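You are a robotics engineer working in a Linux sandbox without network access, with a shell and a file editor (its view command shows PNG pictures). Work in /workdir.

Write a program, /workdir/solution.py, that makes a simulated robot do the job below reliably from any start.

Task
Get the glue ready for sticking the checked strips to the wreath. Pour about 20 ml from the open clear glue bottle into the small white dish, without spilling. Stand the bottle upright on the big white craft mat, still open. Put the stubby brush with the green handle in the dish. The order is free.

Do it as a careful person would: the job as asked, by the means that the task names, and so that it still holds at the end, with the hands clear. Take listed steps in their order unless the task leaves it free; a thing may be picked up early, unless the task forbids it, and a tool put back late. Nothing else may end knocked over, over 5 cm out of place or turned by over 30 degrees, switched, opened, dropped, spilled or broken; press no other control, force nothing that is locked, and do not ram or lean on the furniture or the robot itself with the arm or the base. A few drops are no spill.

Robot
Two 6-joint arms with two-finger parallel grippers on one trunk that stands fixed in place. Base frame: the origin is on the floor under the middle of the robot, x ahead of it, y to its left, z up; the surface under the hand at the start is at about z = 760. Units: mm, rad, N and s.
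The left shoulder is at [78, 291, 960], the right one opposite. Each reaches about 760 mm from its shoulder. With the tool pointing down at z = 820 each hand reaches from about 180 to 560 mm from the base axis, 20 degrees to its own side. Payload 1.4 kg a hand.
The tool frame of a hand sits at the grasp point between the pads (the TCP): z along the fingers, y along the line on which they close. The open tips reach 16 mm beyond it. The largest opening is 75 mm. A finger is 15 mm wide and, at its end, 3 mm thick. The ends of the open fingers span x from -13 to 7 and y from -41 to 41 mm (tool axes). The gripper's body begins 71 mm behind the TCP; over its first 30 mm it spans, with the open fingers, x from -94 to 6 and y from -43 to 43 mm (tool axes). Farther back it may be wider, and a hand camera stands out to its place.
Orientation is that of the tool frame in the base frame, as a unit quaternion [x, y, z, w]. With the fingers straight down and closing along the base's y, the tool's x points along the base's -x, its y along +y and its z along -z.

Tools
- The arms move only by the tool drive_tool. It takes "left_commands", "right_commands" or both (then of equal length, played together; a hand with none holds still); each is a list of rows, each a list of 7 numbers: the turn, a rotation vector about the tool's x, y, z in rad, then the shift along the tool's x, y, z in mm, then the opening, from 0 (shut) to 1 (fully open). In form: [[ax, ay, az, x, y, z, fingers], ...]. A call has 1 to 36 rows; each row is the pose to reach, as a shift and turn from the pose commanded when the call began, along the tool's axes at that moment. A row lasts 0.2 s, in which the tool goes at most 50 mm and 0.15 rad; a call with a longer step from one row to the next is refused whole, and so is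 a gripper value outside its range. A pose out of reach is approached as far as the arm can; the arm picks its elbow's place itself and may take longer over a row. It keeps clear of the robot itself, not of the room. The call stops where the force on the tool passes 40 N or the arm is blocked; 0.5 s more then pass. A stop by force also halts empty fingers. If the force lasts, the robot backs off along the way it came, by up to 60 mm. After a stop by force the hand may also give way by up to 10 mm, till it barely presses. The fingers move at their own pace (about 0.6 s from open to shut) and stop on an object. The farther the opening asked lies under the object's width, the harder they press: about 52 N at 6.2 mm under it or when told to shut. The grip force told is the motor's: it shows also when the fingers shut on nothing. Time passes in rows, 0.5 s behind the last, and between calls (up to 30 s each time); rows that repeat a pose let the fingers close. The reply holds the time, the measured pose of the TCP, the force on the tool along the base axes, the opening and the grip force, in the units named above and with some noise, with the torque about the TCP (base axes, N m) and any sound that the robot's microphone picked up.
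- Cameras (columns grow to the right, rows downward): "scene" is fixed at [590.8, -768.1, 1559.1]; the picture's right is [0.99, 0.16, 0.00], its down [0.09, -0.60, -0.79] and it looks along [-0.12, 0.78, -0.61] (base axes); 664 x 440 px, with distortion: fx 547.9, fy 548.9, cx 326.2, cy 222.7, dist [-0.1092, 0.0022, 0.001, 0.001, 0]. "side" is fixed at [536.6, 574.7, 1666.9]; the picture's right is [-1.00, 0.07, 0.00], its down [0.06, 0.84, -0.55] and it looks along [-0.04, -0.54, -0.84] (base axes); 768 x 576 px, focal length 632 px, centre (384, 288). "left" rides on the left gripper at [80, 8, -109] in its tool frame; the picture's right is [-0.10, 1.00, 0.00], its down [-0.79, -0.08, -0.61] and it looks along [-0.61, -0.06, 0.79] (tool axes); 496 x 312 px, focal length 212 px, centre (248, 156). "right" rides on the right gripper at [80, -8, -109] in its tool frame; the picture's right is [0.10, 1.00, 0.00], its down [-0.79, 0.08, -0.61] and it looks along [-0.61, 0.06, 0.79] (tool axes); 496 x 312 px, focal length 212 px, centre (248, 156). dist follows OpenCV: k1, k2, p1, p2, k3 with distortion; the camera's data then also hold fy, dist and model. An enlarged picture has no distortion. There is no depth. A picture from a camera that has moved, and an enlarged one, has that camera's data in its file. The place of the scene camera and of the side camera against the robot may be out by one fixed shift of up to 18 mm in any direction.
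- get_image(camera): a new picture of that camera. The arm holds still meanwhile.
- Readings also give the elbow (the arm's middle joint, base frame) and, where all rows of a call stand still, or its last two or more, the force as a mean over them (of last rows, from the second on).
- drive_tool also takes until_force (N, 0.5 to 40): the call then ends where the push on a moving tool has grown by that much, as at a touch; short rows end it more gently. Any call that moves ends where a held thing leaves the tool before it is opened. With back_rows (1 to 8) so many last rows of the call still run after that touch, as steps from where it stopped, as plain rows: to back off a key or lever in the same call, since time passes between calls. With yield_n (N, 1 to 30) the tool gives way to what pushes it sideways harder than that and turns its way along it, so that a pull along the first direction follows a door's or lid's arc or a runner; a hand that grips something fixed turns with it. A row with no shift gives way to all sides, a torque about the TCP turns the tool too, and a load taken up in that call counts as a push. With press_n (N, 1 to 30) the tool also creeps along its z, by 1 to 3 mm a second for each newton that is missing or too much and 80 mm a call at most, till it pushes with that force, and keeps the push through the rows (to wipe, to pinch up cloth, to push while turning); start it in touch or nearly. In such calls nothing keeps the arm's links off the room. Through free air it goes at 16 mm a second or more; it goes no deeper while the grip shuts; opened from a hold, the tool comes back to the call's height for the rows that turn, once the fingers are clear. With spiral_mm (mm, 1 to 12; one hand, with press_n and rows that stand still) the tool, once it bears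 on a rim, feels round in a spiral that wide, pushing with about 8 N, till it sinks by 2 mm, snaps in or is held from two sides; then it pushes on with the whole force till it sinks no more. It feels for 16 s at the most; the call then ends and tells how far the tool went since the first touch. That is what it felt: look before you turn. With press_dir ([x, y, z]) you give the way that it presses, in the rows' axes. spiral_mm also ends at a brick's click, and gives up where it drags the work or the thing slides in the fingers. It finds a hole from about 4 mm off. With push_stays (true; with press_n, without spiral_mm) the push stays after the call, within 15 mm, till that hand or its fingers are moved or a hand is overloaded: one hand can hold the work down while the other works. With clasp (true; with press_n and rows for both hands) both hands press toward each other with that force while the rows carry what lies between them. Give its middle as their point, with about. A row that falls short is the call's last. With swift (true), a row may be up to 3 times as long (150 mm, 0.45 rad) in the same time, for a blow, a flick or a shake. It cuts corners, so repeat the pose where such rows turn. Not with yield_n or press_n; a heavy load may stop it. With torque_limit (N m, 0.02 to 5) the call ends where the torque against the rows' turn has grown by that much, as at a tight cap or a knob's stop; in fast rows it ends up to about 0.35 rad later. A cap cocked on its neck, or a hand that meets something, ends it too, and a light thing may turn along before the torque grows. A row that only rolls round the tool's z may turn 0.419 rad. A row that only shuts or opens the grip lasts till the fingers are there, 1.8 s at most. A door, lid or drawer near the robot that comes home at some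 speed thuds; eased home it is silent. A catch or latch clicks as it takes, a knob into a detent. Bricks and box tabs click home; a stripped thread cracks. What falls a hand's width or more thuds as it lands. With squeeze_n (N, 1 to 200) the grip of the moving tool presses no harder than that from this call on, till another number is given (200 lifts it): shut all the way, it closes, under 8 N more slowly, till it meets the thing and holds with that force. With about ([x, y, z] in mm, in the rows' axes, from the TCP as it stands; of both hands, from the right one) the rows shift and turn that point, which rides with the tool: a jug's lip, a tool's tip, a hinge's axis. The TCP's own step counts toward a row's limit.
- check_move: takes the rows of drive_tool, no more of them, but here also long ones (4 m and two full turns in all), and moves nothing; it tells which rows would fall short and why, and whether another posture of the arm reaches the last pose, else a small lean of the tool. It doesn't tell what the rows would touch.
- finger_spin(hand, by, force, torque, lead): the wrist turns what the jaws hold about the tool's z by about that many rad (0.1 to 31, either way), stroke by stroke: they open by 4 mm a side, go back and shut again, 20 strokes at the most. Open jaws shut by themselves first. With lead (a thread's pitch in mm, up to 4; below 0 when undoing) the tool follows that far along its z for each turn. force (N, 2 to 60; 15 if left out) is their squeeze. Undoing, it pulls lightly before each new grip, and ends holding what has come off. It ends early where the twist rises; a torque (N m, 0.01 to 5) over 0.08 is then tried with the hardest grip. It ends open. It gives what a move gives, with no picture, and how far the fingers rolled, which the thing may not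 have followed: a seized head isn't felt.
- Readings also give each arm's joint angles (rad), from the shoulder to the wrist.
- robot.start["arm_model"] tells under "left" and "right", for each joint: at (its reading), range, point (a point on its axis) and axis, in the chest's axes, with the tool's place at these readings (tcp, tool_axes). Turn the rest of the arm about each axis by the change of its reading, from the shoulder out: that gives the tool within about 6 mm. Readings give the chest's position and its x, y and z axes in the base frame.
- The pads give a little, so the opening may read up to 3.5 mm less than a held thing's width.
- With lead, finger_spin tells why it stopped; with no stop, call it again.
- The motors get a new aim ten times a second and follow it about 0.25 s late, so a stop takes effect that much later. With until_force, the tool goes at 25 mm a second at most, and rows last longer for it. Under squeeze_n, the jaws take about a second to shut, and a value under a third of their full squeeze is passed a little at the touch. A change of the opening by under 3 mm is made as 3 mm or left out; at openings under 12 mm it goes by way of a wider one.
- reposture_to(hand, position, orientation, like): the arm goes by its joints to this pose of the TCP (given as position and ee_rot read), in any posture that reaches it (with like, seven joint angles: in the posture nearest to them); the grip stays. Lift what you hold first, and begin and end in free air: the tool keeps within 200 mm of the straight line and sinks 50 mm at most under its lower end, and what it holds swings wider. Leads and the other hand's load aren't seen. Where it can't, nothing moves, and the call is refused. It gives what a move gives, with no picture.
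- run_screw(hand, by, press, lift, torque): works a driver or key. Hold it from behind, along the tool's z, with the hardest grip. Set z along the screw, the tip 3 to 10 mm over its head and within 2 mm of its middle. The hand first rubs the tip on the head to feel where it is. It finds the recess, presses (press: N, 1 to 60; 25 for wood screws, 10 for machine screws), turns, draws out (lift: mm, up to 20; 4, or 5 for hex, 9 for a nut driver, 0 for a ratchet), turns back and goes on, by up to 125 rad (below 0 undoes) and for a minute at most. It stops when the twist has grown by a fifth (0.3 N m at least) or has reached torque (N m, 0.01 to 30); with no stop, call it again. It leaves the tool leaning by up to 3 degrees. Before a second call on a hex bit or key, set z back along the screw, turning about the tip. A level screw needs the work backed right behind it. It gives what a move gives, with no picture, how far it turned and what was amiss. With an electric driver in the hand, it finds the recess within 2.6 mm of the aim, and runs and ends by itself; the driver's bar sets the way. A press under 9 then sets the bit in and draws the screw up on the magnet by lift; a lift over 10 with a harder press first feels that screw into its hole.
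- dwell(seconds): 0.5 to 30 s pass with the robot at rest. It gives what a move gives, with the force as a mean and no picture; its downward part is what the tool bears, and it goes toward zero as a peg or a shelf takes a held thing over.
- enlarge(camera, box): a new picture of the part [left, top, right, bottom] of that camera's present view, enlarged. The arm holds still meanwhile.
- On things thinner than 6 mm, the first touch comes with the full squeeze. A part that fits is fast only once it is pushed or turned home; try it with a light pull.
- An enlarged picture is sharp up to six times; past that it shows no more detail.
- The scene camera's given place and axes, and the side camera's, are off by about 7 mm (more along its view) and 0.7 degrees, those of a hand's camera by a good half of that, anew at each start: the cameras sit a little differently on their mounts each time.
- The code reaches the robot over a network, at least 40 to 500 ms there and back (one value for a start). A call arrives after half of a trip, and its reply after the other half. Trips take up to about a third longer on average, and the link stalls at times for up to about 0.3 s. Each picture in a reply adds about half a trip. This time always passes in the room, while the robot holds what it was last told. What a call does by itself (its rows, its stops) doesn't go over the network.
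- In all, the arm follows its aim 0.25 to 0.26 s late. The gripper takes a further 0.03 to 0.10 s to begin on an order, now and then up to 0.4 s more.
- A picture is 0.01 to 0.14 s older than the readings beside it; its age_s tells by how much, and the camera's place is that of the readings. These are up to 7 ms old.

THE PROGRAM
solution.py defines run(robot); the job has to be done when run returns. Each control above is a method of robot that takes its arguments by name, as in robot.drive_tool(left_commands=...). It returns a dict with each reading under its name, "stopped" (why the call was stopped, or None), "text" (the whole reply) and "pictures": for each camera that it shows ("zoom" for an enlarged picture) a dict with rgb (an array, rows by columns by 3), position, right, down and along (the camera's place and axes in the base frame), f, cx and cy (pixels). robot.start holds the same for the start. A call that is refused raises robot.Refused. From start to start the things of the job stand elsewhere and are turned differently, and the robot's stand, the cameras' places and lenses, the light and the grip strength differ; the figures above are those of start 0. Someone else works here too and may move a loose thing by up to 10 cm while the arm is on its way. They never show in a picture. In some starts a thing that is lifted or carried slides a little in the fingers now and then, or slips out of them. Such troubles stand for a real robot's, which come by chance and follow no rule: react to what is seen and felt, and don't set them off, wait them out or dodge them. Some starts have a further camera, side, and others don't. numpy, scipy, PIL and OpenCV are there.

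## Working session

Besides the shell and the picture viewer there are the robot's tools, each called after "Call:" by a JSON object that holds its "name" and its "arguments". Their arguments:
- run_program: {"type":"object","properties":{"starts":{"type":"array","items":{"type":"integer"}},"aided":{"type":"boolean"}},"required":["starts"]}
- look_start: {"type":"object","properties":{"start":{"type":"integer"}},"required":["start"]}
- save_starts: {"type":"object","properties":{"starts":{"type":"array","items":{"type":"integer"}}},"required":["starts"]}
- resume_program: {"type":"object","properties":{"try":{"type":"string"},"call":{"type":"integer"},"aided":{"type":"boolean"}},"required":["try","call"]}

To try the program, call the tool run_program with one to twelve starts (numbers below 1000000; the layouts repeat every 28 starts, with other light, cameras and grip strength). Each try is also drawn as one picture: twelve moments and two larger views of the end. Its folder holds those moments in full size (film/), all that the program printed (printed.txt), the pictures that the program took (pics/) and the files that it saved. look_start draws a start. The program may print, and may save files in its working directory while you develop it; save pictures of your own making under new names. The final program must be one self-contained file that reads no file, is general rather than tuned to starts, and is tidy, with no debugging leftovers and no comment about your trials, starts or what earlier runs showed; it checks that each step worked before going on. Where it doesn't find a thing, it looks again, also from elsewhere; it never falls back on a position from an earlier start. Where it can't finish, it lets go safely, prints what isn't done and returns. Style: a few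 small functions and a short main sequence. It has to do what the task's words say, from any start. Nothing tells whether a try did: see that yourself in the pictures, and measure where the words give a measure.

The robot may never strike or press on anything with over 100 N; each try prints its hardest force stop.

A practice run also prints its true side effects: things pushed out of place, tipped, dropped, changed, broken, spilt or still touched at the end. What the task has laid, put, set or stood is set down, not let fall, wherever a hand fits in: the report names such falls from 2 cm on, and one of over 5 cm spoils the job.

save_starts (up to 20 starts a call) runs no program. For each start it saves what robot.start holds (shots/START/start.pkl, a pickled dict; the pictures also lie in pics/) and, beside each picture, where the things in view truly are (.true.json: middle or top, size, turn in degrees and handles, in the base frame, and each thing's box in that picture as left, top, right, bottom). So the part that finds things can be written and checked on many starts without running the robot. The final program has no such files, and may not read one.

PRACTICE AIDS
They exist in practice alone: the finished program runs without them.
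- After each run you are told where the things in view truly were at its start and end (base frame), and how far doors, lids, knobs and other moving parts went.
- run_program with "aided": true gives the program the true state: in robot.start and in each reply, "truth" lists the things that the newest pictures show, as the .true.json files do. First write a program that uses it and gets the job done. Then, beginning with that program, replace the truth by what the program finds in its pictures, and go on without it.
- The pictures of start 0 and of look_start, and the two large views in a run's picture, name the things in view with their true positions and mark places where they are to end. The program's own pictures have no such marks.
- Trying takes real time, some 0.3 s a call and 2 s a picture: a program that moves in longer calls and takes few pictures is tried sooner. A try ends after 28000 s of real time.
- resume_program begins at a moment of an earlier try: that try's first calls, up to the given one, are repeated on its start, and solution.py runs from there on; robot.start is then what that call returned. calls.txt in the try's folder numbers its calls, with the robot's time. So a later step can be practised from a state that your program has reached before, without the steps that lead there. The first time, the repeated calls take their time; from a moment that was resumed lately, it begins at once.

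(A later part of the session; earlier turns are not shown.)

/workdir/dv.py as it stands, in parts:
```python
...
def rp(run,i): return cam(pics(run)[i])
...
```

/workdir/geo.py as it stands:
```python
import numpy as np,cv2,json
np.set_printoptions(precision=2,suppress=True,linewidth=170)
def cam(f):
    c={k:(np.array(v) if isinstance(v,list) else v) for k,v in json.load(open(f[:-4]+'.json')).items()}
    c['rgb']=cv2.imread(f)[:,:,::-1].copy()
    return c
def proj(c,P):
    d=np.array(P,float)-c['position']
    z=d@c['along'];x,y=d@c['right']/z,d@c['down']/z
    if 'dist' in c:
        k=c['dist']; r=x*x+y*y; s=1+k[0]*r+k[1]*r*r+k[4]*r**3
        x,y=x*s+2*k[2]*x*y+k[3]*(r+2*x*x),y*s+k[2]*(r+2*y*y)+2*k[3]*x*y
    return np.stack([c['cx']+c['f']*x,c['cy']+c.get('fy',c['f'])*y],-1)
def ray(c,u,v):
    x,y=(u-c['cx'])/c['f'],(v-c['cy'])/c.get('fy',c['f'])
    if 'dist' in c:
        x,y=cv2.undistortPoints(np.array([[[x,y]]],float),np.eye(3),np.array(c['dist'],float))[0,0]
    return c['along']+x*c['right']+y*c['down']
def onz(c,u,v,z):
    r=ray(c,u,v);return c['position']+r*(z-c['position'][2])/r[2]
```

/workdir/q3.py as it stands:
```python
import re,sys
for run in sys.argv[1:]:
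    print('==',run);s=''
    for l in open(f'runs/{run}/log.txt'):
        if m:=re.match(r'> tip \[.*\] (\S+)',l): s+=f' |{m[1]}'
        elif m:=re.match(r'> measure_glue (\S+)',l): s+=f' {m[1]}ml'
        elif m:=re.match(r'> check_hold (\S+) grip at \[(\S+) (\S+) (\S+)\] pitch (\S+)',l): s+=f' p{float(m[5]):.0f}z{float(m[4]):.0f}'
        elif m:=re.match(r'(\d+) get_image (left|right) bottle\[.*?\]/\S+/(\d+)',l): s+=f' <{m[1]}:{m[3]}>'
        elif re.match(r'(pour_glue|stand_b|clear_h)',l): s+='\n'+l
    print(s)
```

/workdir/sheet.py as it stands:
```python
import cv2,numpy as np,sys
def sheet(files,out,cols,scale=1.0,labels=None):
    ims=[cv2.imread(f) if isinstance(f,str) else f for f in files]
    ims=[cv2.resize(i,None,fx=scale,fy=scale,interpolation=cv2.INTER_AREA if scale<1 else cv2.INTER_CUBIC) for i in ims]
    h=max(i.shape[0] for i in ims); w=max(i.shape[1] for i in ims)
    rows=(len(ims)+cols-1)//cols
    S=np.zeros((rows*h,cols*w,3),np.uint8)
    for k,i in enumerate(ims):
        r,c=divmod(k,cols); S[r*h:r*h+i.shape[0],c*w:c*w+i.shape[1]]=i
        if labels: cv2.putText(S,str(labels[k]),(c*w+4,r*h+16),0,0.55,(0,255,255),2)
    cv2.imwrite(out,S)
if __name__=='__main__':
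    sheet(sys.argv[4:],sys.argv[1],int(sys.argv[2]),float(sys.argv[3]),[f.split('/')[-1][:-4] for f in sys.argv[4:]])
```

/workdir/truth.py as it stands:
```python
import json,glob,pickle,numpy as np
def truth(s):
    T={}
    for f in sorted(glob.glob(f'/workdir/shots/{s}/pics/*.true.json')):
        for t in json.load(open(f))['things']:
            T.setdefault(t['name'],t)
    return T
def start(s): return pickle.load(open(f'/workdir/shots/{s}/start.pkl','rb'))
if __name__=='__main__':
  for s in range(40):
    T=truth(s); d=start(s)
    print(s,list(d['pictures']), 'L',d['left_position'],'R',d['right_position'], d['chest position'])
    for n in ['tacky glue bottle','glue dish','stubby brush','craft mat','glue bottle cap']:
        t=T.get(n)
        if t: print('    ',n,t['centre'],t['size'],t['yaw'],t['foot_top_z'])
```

```bash
cd /workdir; cp -r src src_v10; ./mk.sh; cp sol.py sol_v10.py; cat src/e_main.py; cat src/d_steps.py
```

```text
# ---------------------------------------------------------------- the job

def put_bottle_back(bench, arm):
    """Brings a tipped bottle back up, and stands it where it was taken from or else on a bare place."""
    axis = (arm.pose @ inv(arm.hold))[:3, 2]
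    upright = turn(np.cross(axis, Z), max(np.degrees(np.arccos(min(axis[2], 1))) - ENTRY_TILT, 0))
    arm.play(paced(between(arm.here(), at(origin(arm.pose) + 40 * Z) @ upright @ at(-origin(arm.pose)) @ arm.here()), 20))
    arm.rise(130)
    spots, room = free_spots(bench, False)
    home = at((origin(arm.taken_at) - bench.offset) * (X + Y) + TABLE * Z)
    set_bottle_down(bench, arm, np.vstack([spots, [home]]), np.r_[np.minimum(room, 0), 25])


def put_brush_back(bench, arm):
    arm.rise(130)
    bench.travel(arm, at(65 * Z) @ arm.taken_at @ arm.hold)
    arm.glide(at(28 * Z) @ arm.taken_at @ arm.hold, 8)
    arm.touch_down(60)


def clear_hands(bench):
    """Leaves both hands empty, open and parked."""
    for arm in bench.arms:
        if arm.held:
            (put_bottle_back if arm.held == 'bottle' else put_brush_back)(bench, arm)
        if not arm.opening:
            arm.open(AJAR if arm.width < GRIP_WIDTHS['bottle'][0] else WIDE_OPEN)
        bench.park(arm)
        arm.opening = WIDE_OPEN


def attempt(bench, step):
    """Tries a step till it works, eight times at most, clearing the hands after each mishap."""
    for setbacks in range(8):
        try:
            bench.setbacks = setbacks
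            step(bench)
            return True
        except (Trouble, bench.robot.Refused) as trouble:
            print(f'{step.__name__}: {trouble}')
            if step is not clear_hands:
                attempt(bench, clear_hands)
    return False


def run(robot):
    bench = Bench(robot)
    for step in pour_glue, stand_bottle, put_brush, clear_hands:
        if not attempt(bench, step):
            print('Not done:', step.__name__.replace('_', ' '))
    print(f'The dish holds about {bench.poured:.1f} ml of glue.')
# ---------------------------------------------------------------- the bottle

HEADINGS = np.arange(0, 360, 7.5)
POURING_HOLDS = [(at(66 * Z) @ turn(Y, 90 + pitch) @ turn(Z, 180), cost) for pitch, cost in ((42, 1), (46, 0), (50, 1), (54, 3), (58, 6))]
MOVING_HOLDS = [(at(height * Z) @ turn(Y, 90 + pitch), 2)
                for pitch, height in ((20, 78), (26, 76), (33, 72), (42, 68), (72, 70), (90, 70), (108, 70))]
POURS = mesh(HEADINGS, [-40, -20, 0, 20, 40], [0, 10])
POUR_COSTS = np.abs(POURS[:, 1]) / 12 + POURS[:, 2] / 2
ENTRY_TILT, REST_TILT, FIRST_TILT, STEEPEST = 40, 66, 76, 106
ML_PER_DEGREE, ML_ABOVE_LIP = 4.3, 11.


def standing_ways(hold):
    """For each heading the tool hovering, before, on and lifting a standing bottle."""
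    before = hold @ at(-65 * Z)
    camera_below = hold[2, 0] < -.5
    hovering = at(70 * Z) @ hold @ at(-130 * Z) @ turn(Y, 14) if camera_below else at(75 * Z) @ before
    return turn(Z, HEADINGS)[:, None] @ np.array([hovering, before, hold, at(60 * Z) @ hold])


def pouring(pours, tilts):
    """The bottle in the dish's frame, mouth over the dish, for each pour (heading, skew, shortfall) and tilt."""
    heading, skew, shortfall = pours.T[..., None]
    tilts = np.asarray(tilts, float)
    sin, cos = np.sin(np.radians(tilts)), np.cos(np.radians(tilts))
    height = np.maximum(68 + 37 * np.maximum(cos, 0), np.interp(tilts, [40, 60], [68, 34]) + BOTTLE_RADIUS * sin + BOTTLE_HEIGHT * cos)
    mouth = (np.interp(tilts, [40, 66, 76], [0, 8, 4]) - shortfall)[..., None] * X + height[:, None] * Z
    return turn(Z, heading) @ at(mouth) @ turn(Y, tilts) @ turn(Z, -skew) @ at(-BOTTLE_HEIGHT * Z)


def pouring_ways(hold):
    return pouring(POURS, [ENTRY_TILT, 60, 80, 98]) @ hold


def free_spots(bench, on_mat):
    """Bare places on the chart to stand the bottle, on the mat or else near the dish, and the mm to spare at each."""
    spots = (GROUND[::7, ::7] if on_mat else GROUND[::14, ::14]).reshape(-1, 3)
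    room = np.minimum(look_up(bench.obstacles['clutter'][0], spots) + 8, look_up(bench.obstacles['caps'][0], spots))
    inside = (MAT_SIZE / 2 - np.abs(carry(inv(bench.things['mat']), spots)[:, :2])).min(1)
    from_dish = norm(spots - origin(bench.things['dish']), axis=1)
    room = np.min([room, from_dish - 45, inside if on_mat else np.minimum(np.abs(inside), 350 - from_dish)], 0)
    return at(spots[room > 42]), (room[room > 42] - 38) * .7


def standing_ease(bench, arm, hold, spots):
    """The ease for each spot and heading."""
    return bench.ease(arm, at(bench.offset) @ spots[:, None, None] @ standing_ways(hold), hand_balls(WIDE_OPEN)).min(2)


def best_spots(bench, arm, hold, spots, room):
    return liking(np.minimum(standing_ease(bench, arm, hold, spots).max(1), room))


def plan_bottle(bench, pour):
    """Chooses arm and hold; with them a spot to move the bottle to first, if the job can't be done from where it is."""
    options = [(arm, hold, cost) for arm in bench.arms for hold, cost in POURING_HOLDS + MOVING_HOLDS]
    whims, mat = bench.whim(len(options)), free_spots(bench, True)
    costs = np.array([cost for _, _, cost in options]) + whims
    taking = np.array([bench.rate(arm, 'bottle', standing_ways(hold), hand_balls(WIDE_OPEN))[1].max() for arm, hold, _ in options])
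    finishing = np.full(len(options), -99.)
    for k, (arm, hold, _) in enumerate(options):
        camera_above = hold[2, 0] > .5
        if camera_above or not pour:
            finishing[k] = best_spots(bench, arm, hold, *mat).max(initial=-99)
        if camera_above and pour:
            ease = bench.ease(arm, bench.place('dish') @ pouring_ways(hold), loaded_hand('bottle', hold)).min(1)
            finishing[k] = min(finishing[k], (liking(ease) - POUR_COSTS).max() + 5)
    direct = np.minimum(taking, finishing) - costs
    if direct.max() < 8:
        spots, room = free_spots(bench, False)
        standing = np.array([best_spots(bench, arm, hold, spots, room) for arm, hold, _ in options])
        onward = (np.minimum(standing, finishing[:, None]) - costs[:, None]).max(0)
        moving = np.minimum(np.minimum(standing, onward), taking[:, None]) + (standing + onward) / 10 - 3 - whims[:, None]
        if moving.max(initial=-99) > direct.max() + 4:
            k, spot = np.unravel_index(moving.argmax(), moving.shape)
            return *options[k][:2], spots[[spot]]
    return *options[direct.argmax()][:2], None


def fit_hold(arm, picture, reach):
    """The likeness, swing and hold that fit best for a bottle that has slid (x, y, z) or swung about the pads."""
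    steps = mesh(*[np.arange(-half, half + 1, step) for half, step in zip(reach, (1.5, 1.5, 3, 3))])
    for width, step in (1.6, .55), (1.1, .2), (1, 0):
        holds = at(origin(arm.hold) + steps[:, :3]) @ turn(Y, steps[:, 3]) @ at(-origin(arm.hold)) @ arm.hold
        against_gravity = np.maximum(-steps[:, 3], 0)
        fits = likeness(picture, edges(picture, width), held_bottle_outline, arm.pose @ inv(holds)) - .012 * against_gravity
        best = (fits - (steps / reach) ** 2 @ [.06, .015, .045, .015]).argmax()
        steps = steps[best] + step * mesh(*[np.arange(-3, 4)] * 4)
    return fits[best], steps[0, 3], holds[best]


def check_hold(arm, picture):
    """Corrects the hold on the bottle by the picture, and gives the degrees by which the bottle has swung."""
    near, far = fit_hold(arm, picture, (4.5, 3, 6, 15)), fit_hold(arm, picture, (12, 7.5, 21, 9))
    fit, swing, hold = far if far[0] > near[0] + .06 else near
    if fit < .6:
        return 0
    arm.hold = hold
    return swing


def still_firm(arm, first):
    """Whether the pads are still on the bottle's barrel, and it has slid and swung little since the first hold."""
    on_barrel = not arm.losing_grip() and origin(arm.hold)[2] < 80
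    return on_barrel and norm(origin(arm.hold - first)) < 16 and np.degrees(angle_between(arm.hold, first)) < 15


def take_bottle(bench, arm, hold):
    ways = standing_ways(hold)
    _, before, grasp, _ = ways[bench.hover(arm, 'bottle', ways, hand_balls(WIDE_OPEN))]
    for height in 40, 0:
        arm.glide(at(height * Z) @ bench.place('bottle') @ before)
        bench.sight(arm, 'bottle', 24)
    arm.glide(bench.place('bottle') @ before)
    arm.settle(bench.place('bottle') @ grasp, 4)
    arm.grip('bottle', hold)
    check_hold(arm, arm.look())
    arm.glide(at(65 * Z) @ arm.here(), 8)
    if arm.losing_grip():
        raise Trouble('the bottle is slipping')


def set_bottle_down(bench, arm, spots, room):
    """Stands the bottle on the easiest of the spots, and sees it upright there before leaving."""
    ease, room = liking(standing_ease(bench, arm, arm.hold, spots)), liking(room)[:, None]
    if ease.max(initial=-99) < -12:
        raise Trouble('no place for the bottle is within reach')
    spot, heading = np.unravel_index((np.minimum(ease, room) + (ease + room) / 4).argmax(), ease.shape)
    bench.things['bottle'] = spots[spot]
    bench.travel(arm, bench.place('bottle') @ standing_ways(arm.hold)[heading, 3])
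    check_hold(arm, arm.look())
    hovering, before, grasp, _ = bench.place('bottle') @ standing_ways(arm.hold)[heading]
    arm.glide(at(30 * Z) @ grasp, 8)
    arm.touch_down(70)
    landing = at(origin(arm.pose) - origin(grasp))
    arm.open()
    bench.offset = bench.offset + origin(landing)
    arm.glide(landing @ before, 8)
    arm.glide(landing @ hovering)
    bench.sight(arm, 'bottle', 24)


def fetch_bottle(bench, pour):
    """Finds the bottle, moves it within reach if need be, and takes it; gives the arm that holds it."""
    for _ in range(3):
        bench.survey('bottle', 'dish', 'mat')
        arm, hold, spot = plan_bottle(bench, pour)
        take_bottle(bench, arm, hold)
        if spot is None:
            return arm
        set_bottle_down(bench, arm, spot, np.zeros(1))
    raise Trouble('the bottle could not be brought within reach')


def tip_bottle(bench, arm, pour, tilts):
    return (bench.place('dish') @ pouring(pour[None], tilts) @ arm.hold)[0]


def measure_glue(bench, picture, dish):
    """The ml in the dish: by how much of its floor is white at first, and then by the level."""
    whiteness, volume = gauge(picture, dish)
    if not np.isfinite(whiteness + volume):
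        raise Trouble("the dish's floor is out of sight")
    if bench.dry_floor is None:
        bench.dry_floor = whiteness
    wet = np.clip((whiteness - bench.dry_floor - .04) / .35, 0, 1)
    return max(volume, 4 * wet) if wet > .3 or bench.poured > 4 else 4 * wet


def further_tilt(gain, length, lacking):
    """Degrees to add for the next dip. A full dip gives about a 36th of the square of the ml that lie above the lip."""
    above = 6 * np.sqrt(gain / length)
    return (gain + max(lacking / PORTION, .3) * (ML_ABOVE_LIP - above)) / ML_PER_DEGREE


def dip(bench, arm, pour, rest, tilt, length):
    """Tips the bottle from its rest for a moment; gives the ml that came out and the degrees it swung in the fingers."""
    tilts = np.r_[np.linspace(rest, tilt, 9)[1:], [tilt] * round(15 * length), np.linspace(tilt, rest - 4, 9)[1:], rest]
    if not arm.play(tip_bottle(bench, arm, pour, tilts)):
        raise Trouble('the pour was held up')
    arm.read(bench.robot.dwell(seconds=2))
    picture, dish = bench.sight(arm, 'dish', 24)
    gain = max(measure_glue(bench, picture, dish) - bench.poured, 0)
    bench.poured += gain
    return gain, check_hold(arm, picture)


def pour_glue(bench):
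    """Tips the bottle over the dish in ever shorter dips, and measures the glue in the dish after each."""
    arm = fetch_bottle(bench, True)
    first, pour = arm.hold, POURS[bench.hover(arm, 'dish', pouring_ways(arm.hold), arm.body(), POUR_COSTS)]
    check_hold(arm, arm.look())
    if not still_firm(arm, first):
        raise Trouble('the bottle has slid in the fingers')
    arm.glide(tip_bottle(bench, arm, pour, [ENTRY_TILT])[0])
    arm.follow(tip_bottle(bench, arm, pour, np.linspace(ENTRY_TILT, REST_TILT, 99)), 18)
    picture, dish = bench.sight(arm, 'dish', 24)
    bench.poured = measure_glue(bench, picture, dish)
    rest, tilt = REST_TILT - check_hold(arm, picture), max(FIRST_TILT + bench.poured / ML_PER_DEGREE, bench.tipped - 6)
    while bench.poured < PORTION - .5 and tilt < STEEPEST and still_firm(arm, first):
        length = np.clip((PORTION - bench.poured) / 16, .35, 1)
        gain, swing = dip(bench, arm, pour, rest, tilt, length)
        rest, tilt, step = rest - swing, tilt - swing, further_tilt(gain, length, PORTION - bench.poured)
        bench.tipped = tilt if gain > 1.2 * length else max(bench.tipped, tilt)
        tilt = min(bench.tipped + step, tilt + max(step, swing / 2, 2))
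    arm.follow(tip_bottle(bench, arm, pour, np.linspace(rest, ENTRY_TILT, 99)), 18)
    if bench.poured < PORTION - 1.5:
        raise Trouble(f'the bottle has to be taken anew, at {bench.poured:.0f} ml')


def bottle_is_on_mat(bench):
    bench.survey('bottle', 'dish', 'mat')
    foot = origin(inv(bench.things['mat']) @ bench.things['bottle'])
    return (MAT_SIZE / 2 - np.abs(foot[:2])).min() > BOTTLE_RADIUS + 4


def stand_bottle(bench):
    """Stands the bottle on the mat, and checks from outside that all of its foot is on it."""
    arm = next((arm for arm in bench.arms if arm.held == 'bottle'), None)
    if arm or not bottle_is_on_mat(bench):
        set_bottle_down(bench, arm or fetch_bottle(bench, False), *free_spots(bench, True))
        if not bottle_is_on_mat(bench):
            raise Trouble('the bottle is not on the mat')


# ---------------------------------------------------------------- the brush

BRUSH_OPENING, AJAR = 64., 50.
PINCHES = mesh([-20, 0, 20], [-14, -7, 0, 7, 14], [55, 70, 85, 100, 115], [0, 180])
BRUSH_HOLDS = (at([-4.5, 0, 8]) @ turn(Z, PINCHES[:, 0]) @ turn(X, PINCHES[:, 1]) @ turn(Y, 90 + PINCHES[:, 2])
               @ turn(Z, PINCHES[:, 3]) @ at([2, 0, -10]))
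CAMERA_HEIGHTS = carry(BRUSH_HOLDS, np.array([[80, 0, -109]]))[:, 0, 2]
BRUSH_COSTS = np.abs(PINCHES[:, :3] - [0, 0, 85]) @ [.3, .7, .08] + np.maximum(110 - CAMERA_HEIGHTS, 0) / 6
BRUSH_WAYS = lifted(BRUSH_HOLDS, 135, 45, 0)
DRAWS = mesh([-10, 4, 18, 32, 46], HEADINGS[::3], [10, 25, 38, 50], [0, 90, 270])
PRESSING = at(np.outer(DRAWS[:, 0], X) + 14 * Z) @ turn(Z, DRAWS[:, 1]) @ at(5 * X)
DRAW_SHIFTS = -80 * PRESSING[:, :3, 0]
DRAW_WAYS = (np.stack([PRESSING @ at([-40, 0, 125]), PRESSING @ at([-10, 0, 45]), PRESSING, at(DRAW_SHIFTS) @ PRESSING], 1)
             @ (turn(Y, 180 - DRAWS[:, 2]) @ turn(Z, DRAWS[:, 3]) @ at(-16 * Z))[:, None])
DRAW_COSTS = np.abs(DRAWS - [4, 0, 0, 0]) @ [.15, 0, .1, 0]
BRUSH_IN_DISH = turn(Z, HEADINGS) @ at([10, 0, 6]) @ turn(Y, 34) @ at(-52 * X)
OVER_DISH = (turn(Z, HEADINGS[::2])[:, None] @ turn(Y, [-15, 0, 20, 40]) @ at([-15, 0, 160]) @ turn(Y, 180)).reshape(-1, 1, 4, 4)


def aligned(hold):
    """The hold once the shutting fingers have turned the brush square to them."""
    return turn(Z, np.degrees(np.arctan(hold[0, 1] / hold[1, 1]))) @ hold


def brush_room(bench, brushes):
    """The mm to spare for the fingers round the handle, for charted places of the brush."""
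    beside = np.min([look_up(bench.obstacles[name][0], origin(brushes)) for name in ('dish', 'bottle')], 0)
    return np.minimum(beside - 44, (from_crossbar(origin(brushes @ at(17 * X)) + bench.offset + 60 * Z) - 42) / 2)


def draw_brush_clear(bench):
    """Presses on the brush with shut fingertips and draws it to where there is room to take it."""
    ends, body = bench.things['brush'] @ at(DRAW_SHIFTS), hand_balls(0)
    reach = np.min([norm(origin(ends) - shoulder, axis=1) for shoulder in SHOULDERS.values()], 0)
    room = np.min([brush_room(bench, ends), look_up(bench.obstacles['caps'][0], origin(ends)) - 30, (600 - reach) / 2], 0)
    costs = DRAW_COSTS - np.minimum(room, 35)
    arm = max(bench.arms, key=lambda arm: (bench.rate(arm, 'brush', DRAW_WAYS, body)[1] - costs).max())
    arm.opening = 0
    way = DRAW_WAYS[bench.hover(arm, 'brush', DRAW_WAYS, body, costs)]
    arm.glide(bench.place('brush') @ way[1])
    bench.sight(arm, 'brush', 24)
    _, _, pressing, drawn = bench.place('brush') @ way
    arm.settle(at(25 * Z) @ pressing, 3)
    arm.touch_down(60)
    arm.press(paced(between(arm.here(), at(origin(drawn) - origin(pressing)) @ arm.here()), 5))
    arm.rise(90)


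def plan_brush(bench, arm):
    """How good this arm's best hold on the brush is, and what each hold costs by the time it is in the dish."""
    laying = [bench.ease(arm, bench.place('dish') @ lifted(BRUSH_IN_DISH @ aligned(hold), 75, 0), hand_balls(40)).min(1).max()
              for hold in BRUSH_HOLDS]
    costs = BRUSH_COSTS + np.maximum(8 - np.array(laying), 0)
    return (bench.rate(arm, 'brush', BRUSH_WAYS, hand_balls(BRUSH_OPENING))[1] - costs).max(), arm, costs


def reach_brush(bench):
    """Brings an open hand over the brush, after drawing it clear of whatever is too near; gives arm and hold."""
    for least_ease in 3, -3, -9, -14:
        bench.survey('brush', 'dish', 'bottle')
        if brush_room(bench, bench.things['brush']) > 10:
            _, arm, costs = max((plan_brush(bench, arm) for arm in bench.arms), key=lambda plan: plan[0])
            arm.opening = BRUSH_OPENING
            hold = BRUSH_HOLDS[bench.hover(arm, 'brush', BRUSH_WAYS, arm.body(), costs)]
            tools = bench.place('brush') @ lifted(hold, 45, 0)
            ease, view = bench.ease(arm, tools, arm.body()).min(), bench.view(arm, 'brush', tools).min()
            if ease > least_ease and view > .6 and brush_room(bench, bench.things['brush']) > 0:
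                return arm, hold
            bench.park(arm)
        draw_brush_clear(bench)
    raise Trouble('there is no room to take the brush')


def straddle_brush(bench, arm, hold):
    """Feels for the table on both sides of the brush's handle, and centres the fingers on it."""
    arm.glide(at(45 * Z) @ bench.place('brush') @ hold)
    bench.sight(arm, 'brush', 24)
    for _ in range(3):
        arm.settle(at(28 * Z) @ bench.place('brush') @ hold, 2.5)
        arm.touch_down(65)
        height = (origin(arm.pose) - origin(bench.place('brush') @ hold))[2]
        bench.offset[2] += height + 2 - BRUSH_OPENING / 2 * abs(hold[2, 1])
        grasp = bench.sight(arm, 'brush', 16)[1] @ hold
        if abs(origin(inv(grasp) @ arm.pose)[1]) < 11:
            break
    arm.settle(at((origin(arm.pose) - origin(grasp)) * Z) @ grasp, 4)


def take_brush(bench):
    """Lifts the brush by its handle, gently, and gives the arm that holds it."""
    arm, hold = reach_brush(bench)
    straddle_brush(bench, arm, hold)
    arm.opening = AJAR
    arm.touch_down(25)
    arm.grip('brush', aligned(hold))
    arm.settle(at(60 * Z) @ arm.here(), 20, 8)
    return arm


def lay_brush(bench, arm):
    """Lays the brush in the dish, bristles in the glue and handle on the rim."""
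    ways = lifted(BRUSH_IN_DISH @ arm.hold, 75, 0)
    _, lying = ways[bench.hover(arm, 'dish', ways, hand_balls(40))]
    bench.sight(arm, 'dish', 24, at(68 * Z) @ bench.place('dish') @ lying)
    arm.glide(at(68 * Z) @ bench.place('dish') @ lying)
    arm.settle(at(44 * Z) @ bench.place('dish') @ lying, 4)
    arm.glide(at(14 * Z) @ bench.place('dish') @ lying, 6)
    arm.settle(at(5 * Z) @ bench.place('dish') @ lying, 8, 4)
    arm.open(AJAR)
    arm.glide(at(45 * Z) @ arm.here(), 6)
    arm.rise(160)


def brush_is_in_dish(bench, arm):
    """Whether the handle shows within the dish's rim, seen from above."""
    way = OVER_DISH[bench.rate(arm, 'dish', OVER_DISH, arm.body())[1].argmax(), 0]
    picture, dish = bench.sight(arm, 'dish', 40, bench.place('dish') @ way)
    rim = origin(dish @ at(DISH_HEIGHT * Z))
    teal = GROUND[brush_colours(picture, rim[2] - TABLE)[0]]
    return (norm((teal - rim)[:, :2], axis=1) < DISH_RADIUS - 4).sum() * CELL ** 2 > 120


def put_brush(bench):
    """Puts the brush in the dish, unless it has got there in an earlier attempt."""
    if bench.brush_arm:
        bench.survey('dish', 'bottle')
        if brush_is_in_dish(bench, bench.brush_arm):
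            return
    bench.brush_arm = None
    arm = bench.brush_arm = take_brush(bench)
    lay_brush(bench, arm)
    if not brush_is_in_dish(bench, arm):
        raise Trouble('the brush is not in the dish')
```

```bash
cd /workdir; python3 q3.py 036_start318 036_start327 036_start309 036_start314 2>&1 | cut -c1-220 | head -120; cat y3.py; cat y4.py
```

```text
== 036_start318
 <17:0> p58z62 <21:36> p56z61 <25:59> 0.0ml p56z60 |76.0 0.0ml p56z60 |78.4 0.0ml p56z60 |80.9 0.0ml p56z60 |83.7 0.0ml p56z60 |86.0 0.0ml p56z60 |88.6 0.0ml p56z60 |91.1 1.8ml p57z60 |91.6 3.2ml p56z60 |93.1 5.6ml p57z5
== 036_start327
 <18:1> p29z74 <21:3> p29z74 <28:0> <43:0> p44z61 <46:38> p46z63 <50:65> 0.0ml p46z63 |76.0 0.0ml p46z64 |78.4 0.0ml p45z64 |81.3 0.0ml p46z62 |83.6 1.7ml p46z64 |84.5 3.0ml p46z64 |85.6 4.6ml p46z63 |86.6 5.1ml p46z63 |
== 036_start309
 <17:3> p46z68 <20:34> <22:34> p50z67 <26:62> 0.0ml p50z67 |76.0 <29:62> 0.0ml p50z67 |79.1 0.0ml p51z67 |80.3 0.0ml p51z68 |82.9 1.1ml p51z68 |84.1 2.9ml p55z66 |80.8 3.0ml p56z66 |82.7 2.8ml p56z66 |84.9 4.0ml p57z68 |
pour_glue: the bottle has to be taken anew, at 12 ml
 <66:4> p61z72 <73:0> <87:3> p44z68 <90:36> p46z74 <94:64> 12.2ml p45z76 |78.8 12.7ml p45z76 |80.8 12.7ml p45z76 |82.8 12.2ml p45z76 |84.8 12.2ml p45z77 |85.8 12.7ml p44z77 |86.9 12.7ml p50z76 |84.2 12.7ml p50z76 |86.2 1
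== 036_start314
 p44z68
pour_glue: the bottle is slipping
 <20:2> p53z71 <26:0> <38:0> p45z64 <43:40> p47z80
pour_glue: the bottle has slid in the fingers
 <49:5> p51z80 <56:0> <68:1> p42z62 <73:38> p49z64 <77:69> 0.0ml p50z66 |76.0 0.0ml p50z67 |78.6 0.0ml p50z65 |81.3 0.0ml p50z67 |83.9 1.3ml p57z66 |77.4 1.8ml p59z65
pour_glue: the bottle has to be taken anew, at 2 ml
 <98:4> p58z70 <105:0> <118:0> p44z71
pour_glue: the bottle left the fingers
 <136:0> p45z65 <141:33> p52z71 <145:64> 1.6ml p54z71 |76.4 1.5ml p54z71 |78.9 2.1ml p61z71
pour_glue: the bottle has to be taken anew, at 2 ml
 <157:3> p62z72 <164:0> <177:0> p41z60 <180:38> <181:38> p43z63 <184:65> 1.4ml p42z63 |76.3 3.4ml p46z64 |73.5 2.2ml p46z63 |75.6 2.0ml p46z63 |77.6 2.0ml p46z63 |79.7 1.6ml p46z63 |82.0 4.0ml p46z63 |83.1 4.0ml p46z63 |
from dv import *
import re
def level(pic,guess):
    F,sc=locate(pic,bottle_outline,guess,(40,40,0))
    e=(inv(F)@[*pic['position'],1])[:3];a=np.arctan2(e[1],e[0])
    hs=np.arange(20,78,.1)
    im=sample(shades(pic,1),project(pic,carry(F,(21.6*bearing(a+np.radians(np.arange(165,195,1.)))[None]+hs[:,None,None]*Z).reshape(-1,3)))).reshape(len(hs),-1,3)
    p=np.median(im,1)
    g=ndimage.gaussian_filter1d(p[:,1],8);m=hs>63;band=hs[m][g[m].argmin()]
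    el=np.arctan2(e[2]-66,norm(e[:2]));near=66-44*np.tan(el)
    dl=-ndimage.gaussian_filter1d(p[:,0],4,order=1);m=(hs<63)&(hs>max(near+2.5,24))
    return sc,band,hs[m][dl[m].argmax()],dl[m].max()*10
for run in sys.argv[1:]:
    L=open(glob.glob(f'runs/{run}*')[0]+'/log.txt').read()
    Z_=re.findall(r'(\d+) enlarge (\w+) bottle\[([^]]*)\]',L);Z_=Z_[:len(Z_)*2//3]
    print(run,end=': ')
    for c,cm,p in Z_:
        p=np.array(p.split(),float);sc,b,l,g=level(rp(run,int(c)),at([p[0],p[1],TABLE]));print(f'{cm} {l-b:.1f}({g:.2f})',end='  ')
    print()
from dv import *
ims=[]
for a in sys.argv[1:]:
    run,cs=a.split(':')
    for c in cs.split(','):
        im=rp(run,int(c))['rgb'][...,::-1].copy();im=cv2.resize(im,(496,312),interpolation=cv2.INTER_AREA);cv2.putText(im,run[9:]+':'+c,(4,14),0,.5,(0,0,255),1);ims.append(im)
while len(ims)%3: ims.append(ims[0]*0)
cv2.imwrite('v/a.png',np.vstack([np.hstack(ims[i:i+3]) for i in range(0,len(ims),3)]))
```

```bash
cd /workdir; python3 q3.py 036_start327 036_start318| fold -w 220; grep -n enlarge runs/036_start327*/log.txt | cut -c1-200; ls runs/036_start327*/pics | tail -20
```

```text
== 036_start327
 <18:1> p29z74 <21:3> p29z74 <28:0> <43:0> p44z61 <46:38> p46z63 <50:65> 0.0ml p46z63 |76.0 0.0ml p46z64 |78.4 0.0ml p45z64 |81.3 0.0ml p46z62 |83.6 1.7ml p46z64 |84.5 3.0ml p46z64 |85.6 4.6ml p46z63 |86.6 5.1ml p46z63 |
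88.1 11.1ml p44z63 |90.5 12.7ml p46z63 |89.5 12.2ml p43z64 |92.7 17.9ml p45z63 |91.2 19.1ml p46z63 |91.2 22.2ml p44z62 <94:7> p46z63 <101:0>
== 036_start318
 <17:0> p58z62 <21:36> p56z61 <25:59> 0.0ml p56z60 |76.0 0.0ml p56z60 |78.4 0.0ml p56z60 |80.9 0.0ml p56z60 |83.7 0.0ml p56z60 |86.0 0.0ml p56z60 |88.6 0.0ml p56z60 |91.1 1.8ml p57z60 |91.6 3.2ml p56z60 |93.1 5.6ml p57z5
9 |93.4 7.0ml p59z60 |91.6 6.5ml p60z60 |93.1 15.6ml p59z61 |94.9 16.7ml p58z61 |95.9 19.1ml p59z61 |95.8 23.5ml p59z61 <73:6> p59z63 <80:0>
2:1 enlarge side bottle[642 -16 818]/-165/0 dish[513 41 775]/-161/0 brush[500 -181 767]/142/0 mat[764 273 761]/-45/0
4:2 enlarge scene bottle[642 -16 818]/-165/0 dish[513 41 775]/-161/0 brush[500 -181 767]/142/0 mat[764 273 761]/-45/0
233:105 enlarge side bottle[553 284 820]/166/0 dish[513 41 775]/-161/0 brush[500 -181 767]/142/0 mat[764 273 761]/-45/0
235:106 enlarge scene bottle[553 284 820]/166/0 dish[513 41 775]/-161/0 brush[500 -181 767]/142/0 mat[764 273 761]/-45/0
237:107 enlarge side bottle[553 284 820]/166/0 dish[513 41 775]/-161/0 brush[500 -181 767]/142/0 mat[764 273 761]/-45/0
239:108 enlarge scene bottle[553 284 820]/166/0 dish[513 41 775]/-161/0 brush[500 -181 767]/142/0 mat[764 273 761]/-45/0
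114_left.json
114_left.png
117_left.json
117_left.png
123_left.json
123_left.png
131_left.json
131_left.png
134_scene.json
134_scene.png
135_scene.json
135_scene.png
136_zoom.json
136_zoom.png
137_zoom.json
137_zoom.png
138_zoom.json
138_zoom.png
139_zoom.json
139_zoom.png
```

```bash
cd /workdir; python3 - <<'E'
from dv import *
ims=[cv2.resize(rp('036_start327',c)['rgb'][...,::-1],(500,440)) for c in (1,2,105,106)]
cv2.imwrite('v/a.png',np.vstack([np.hstack(ims[:2]),np.hstack(ims[2:])]))
E
```

```text
(no output)
```

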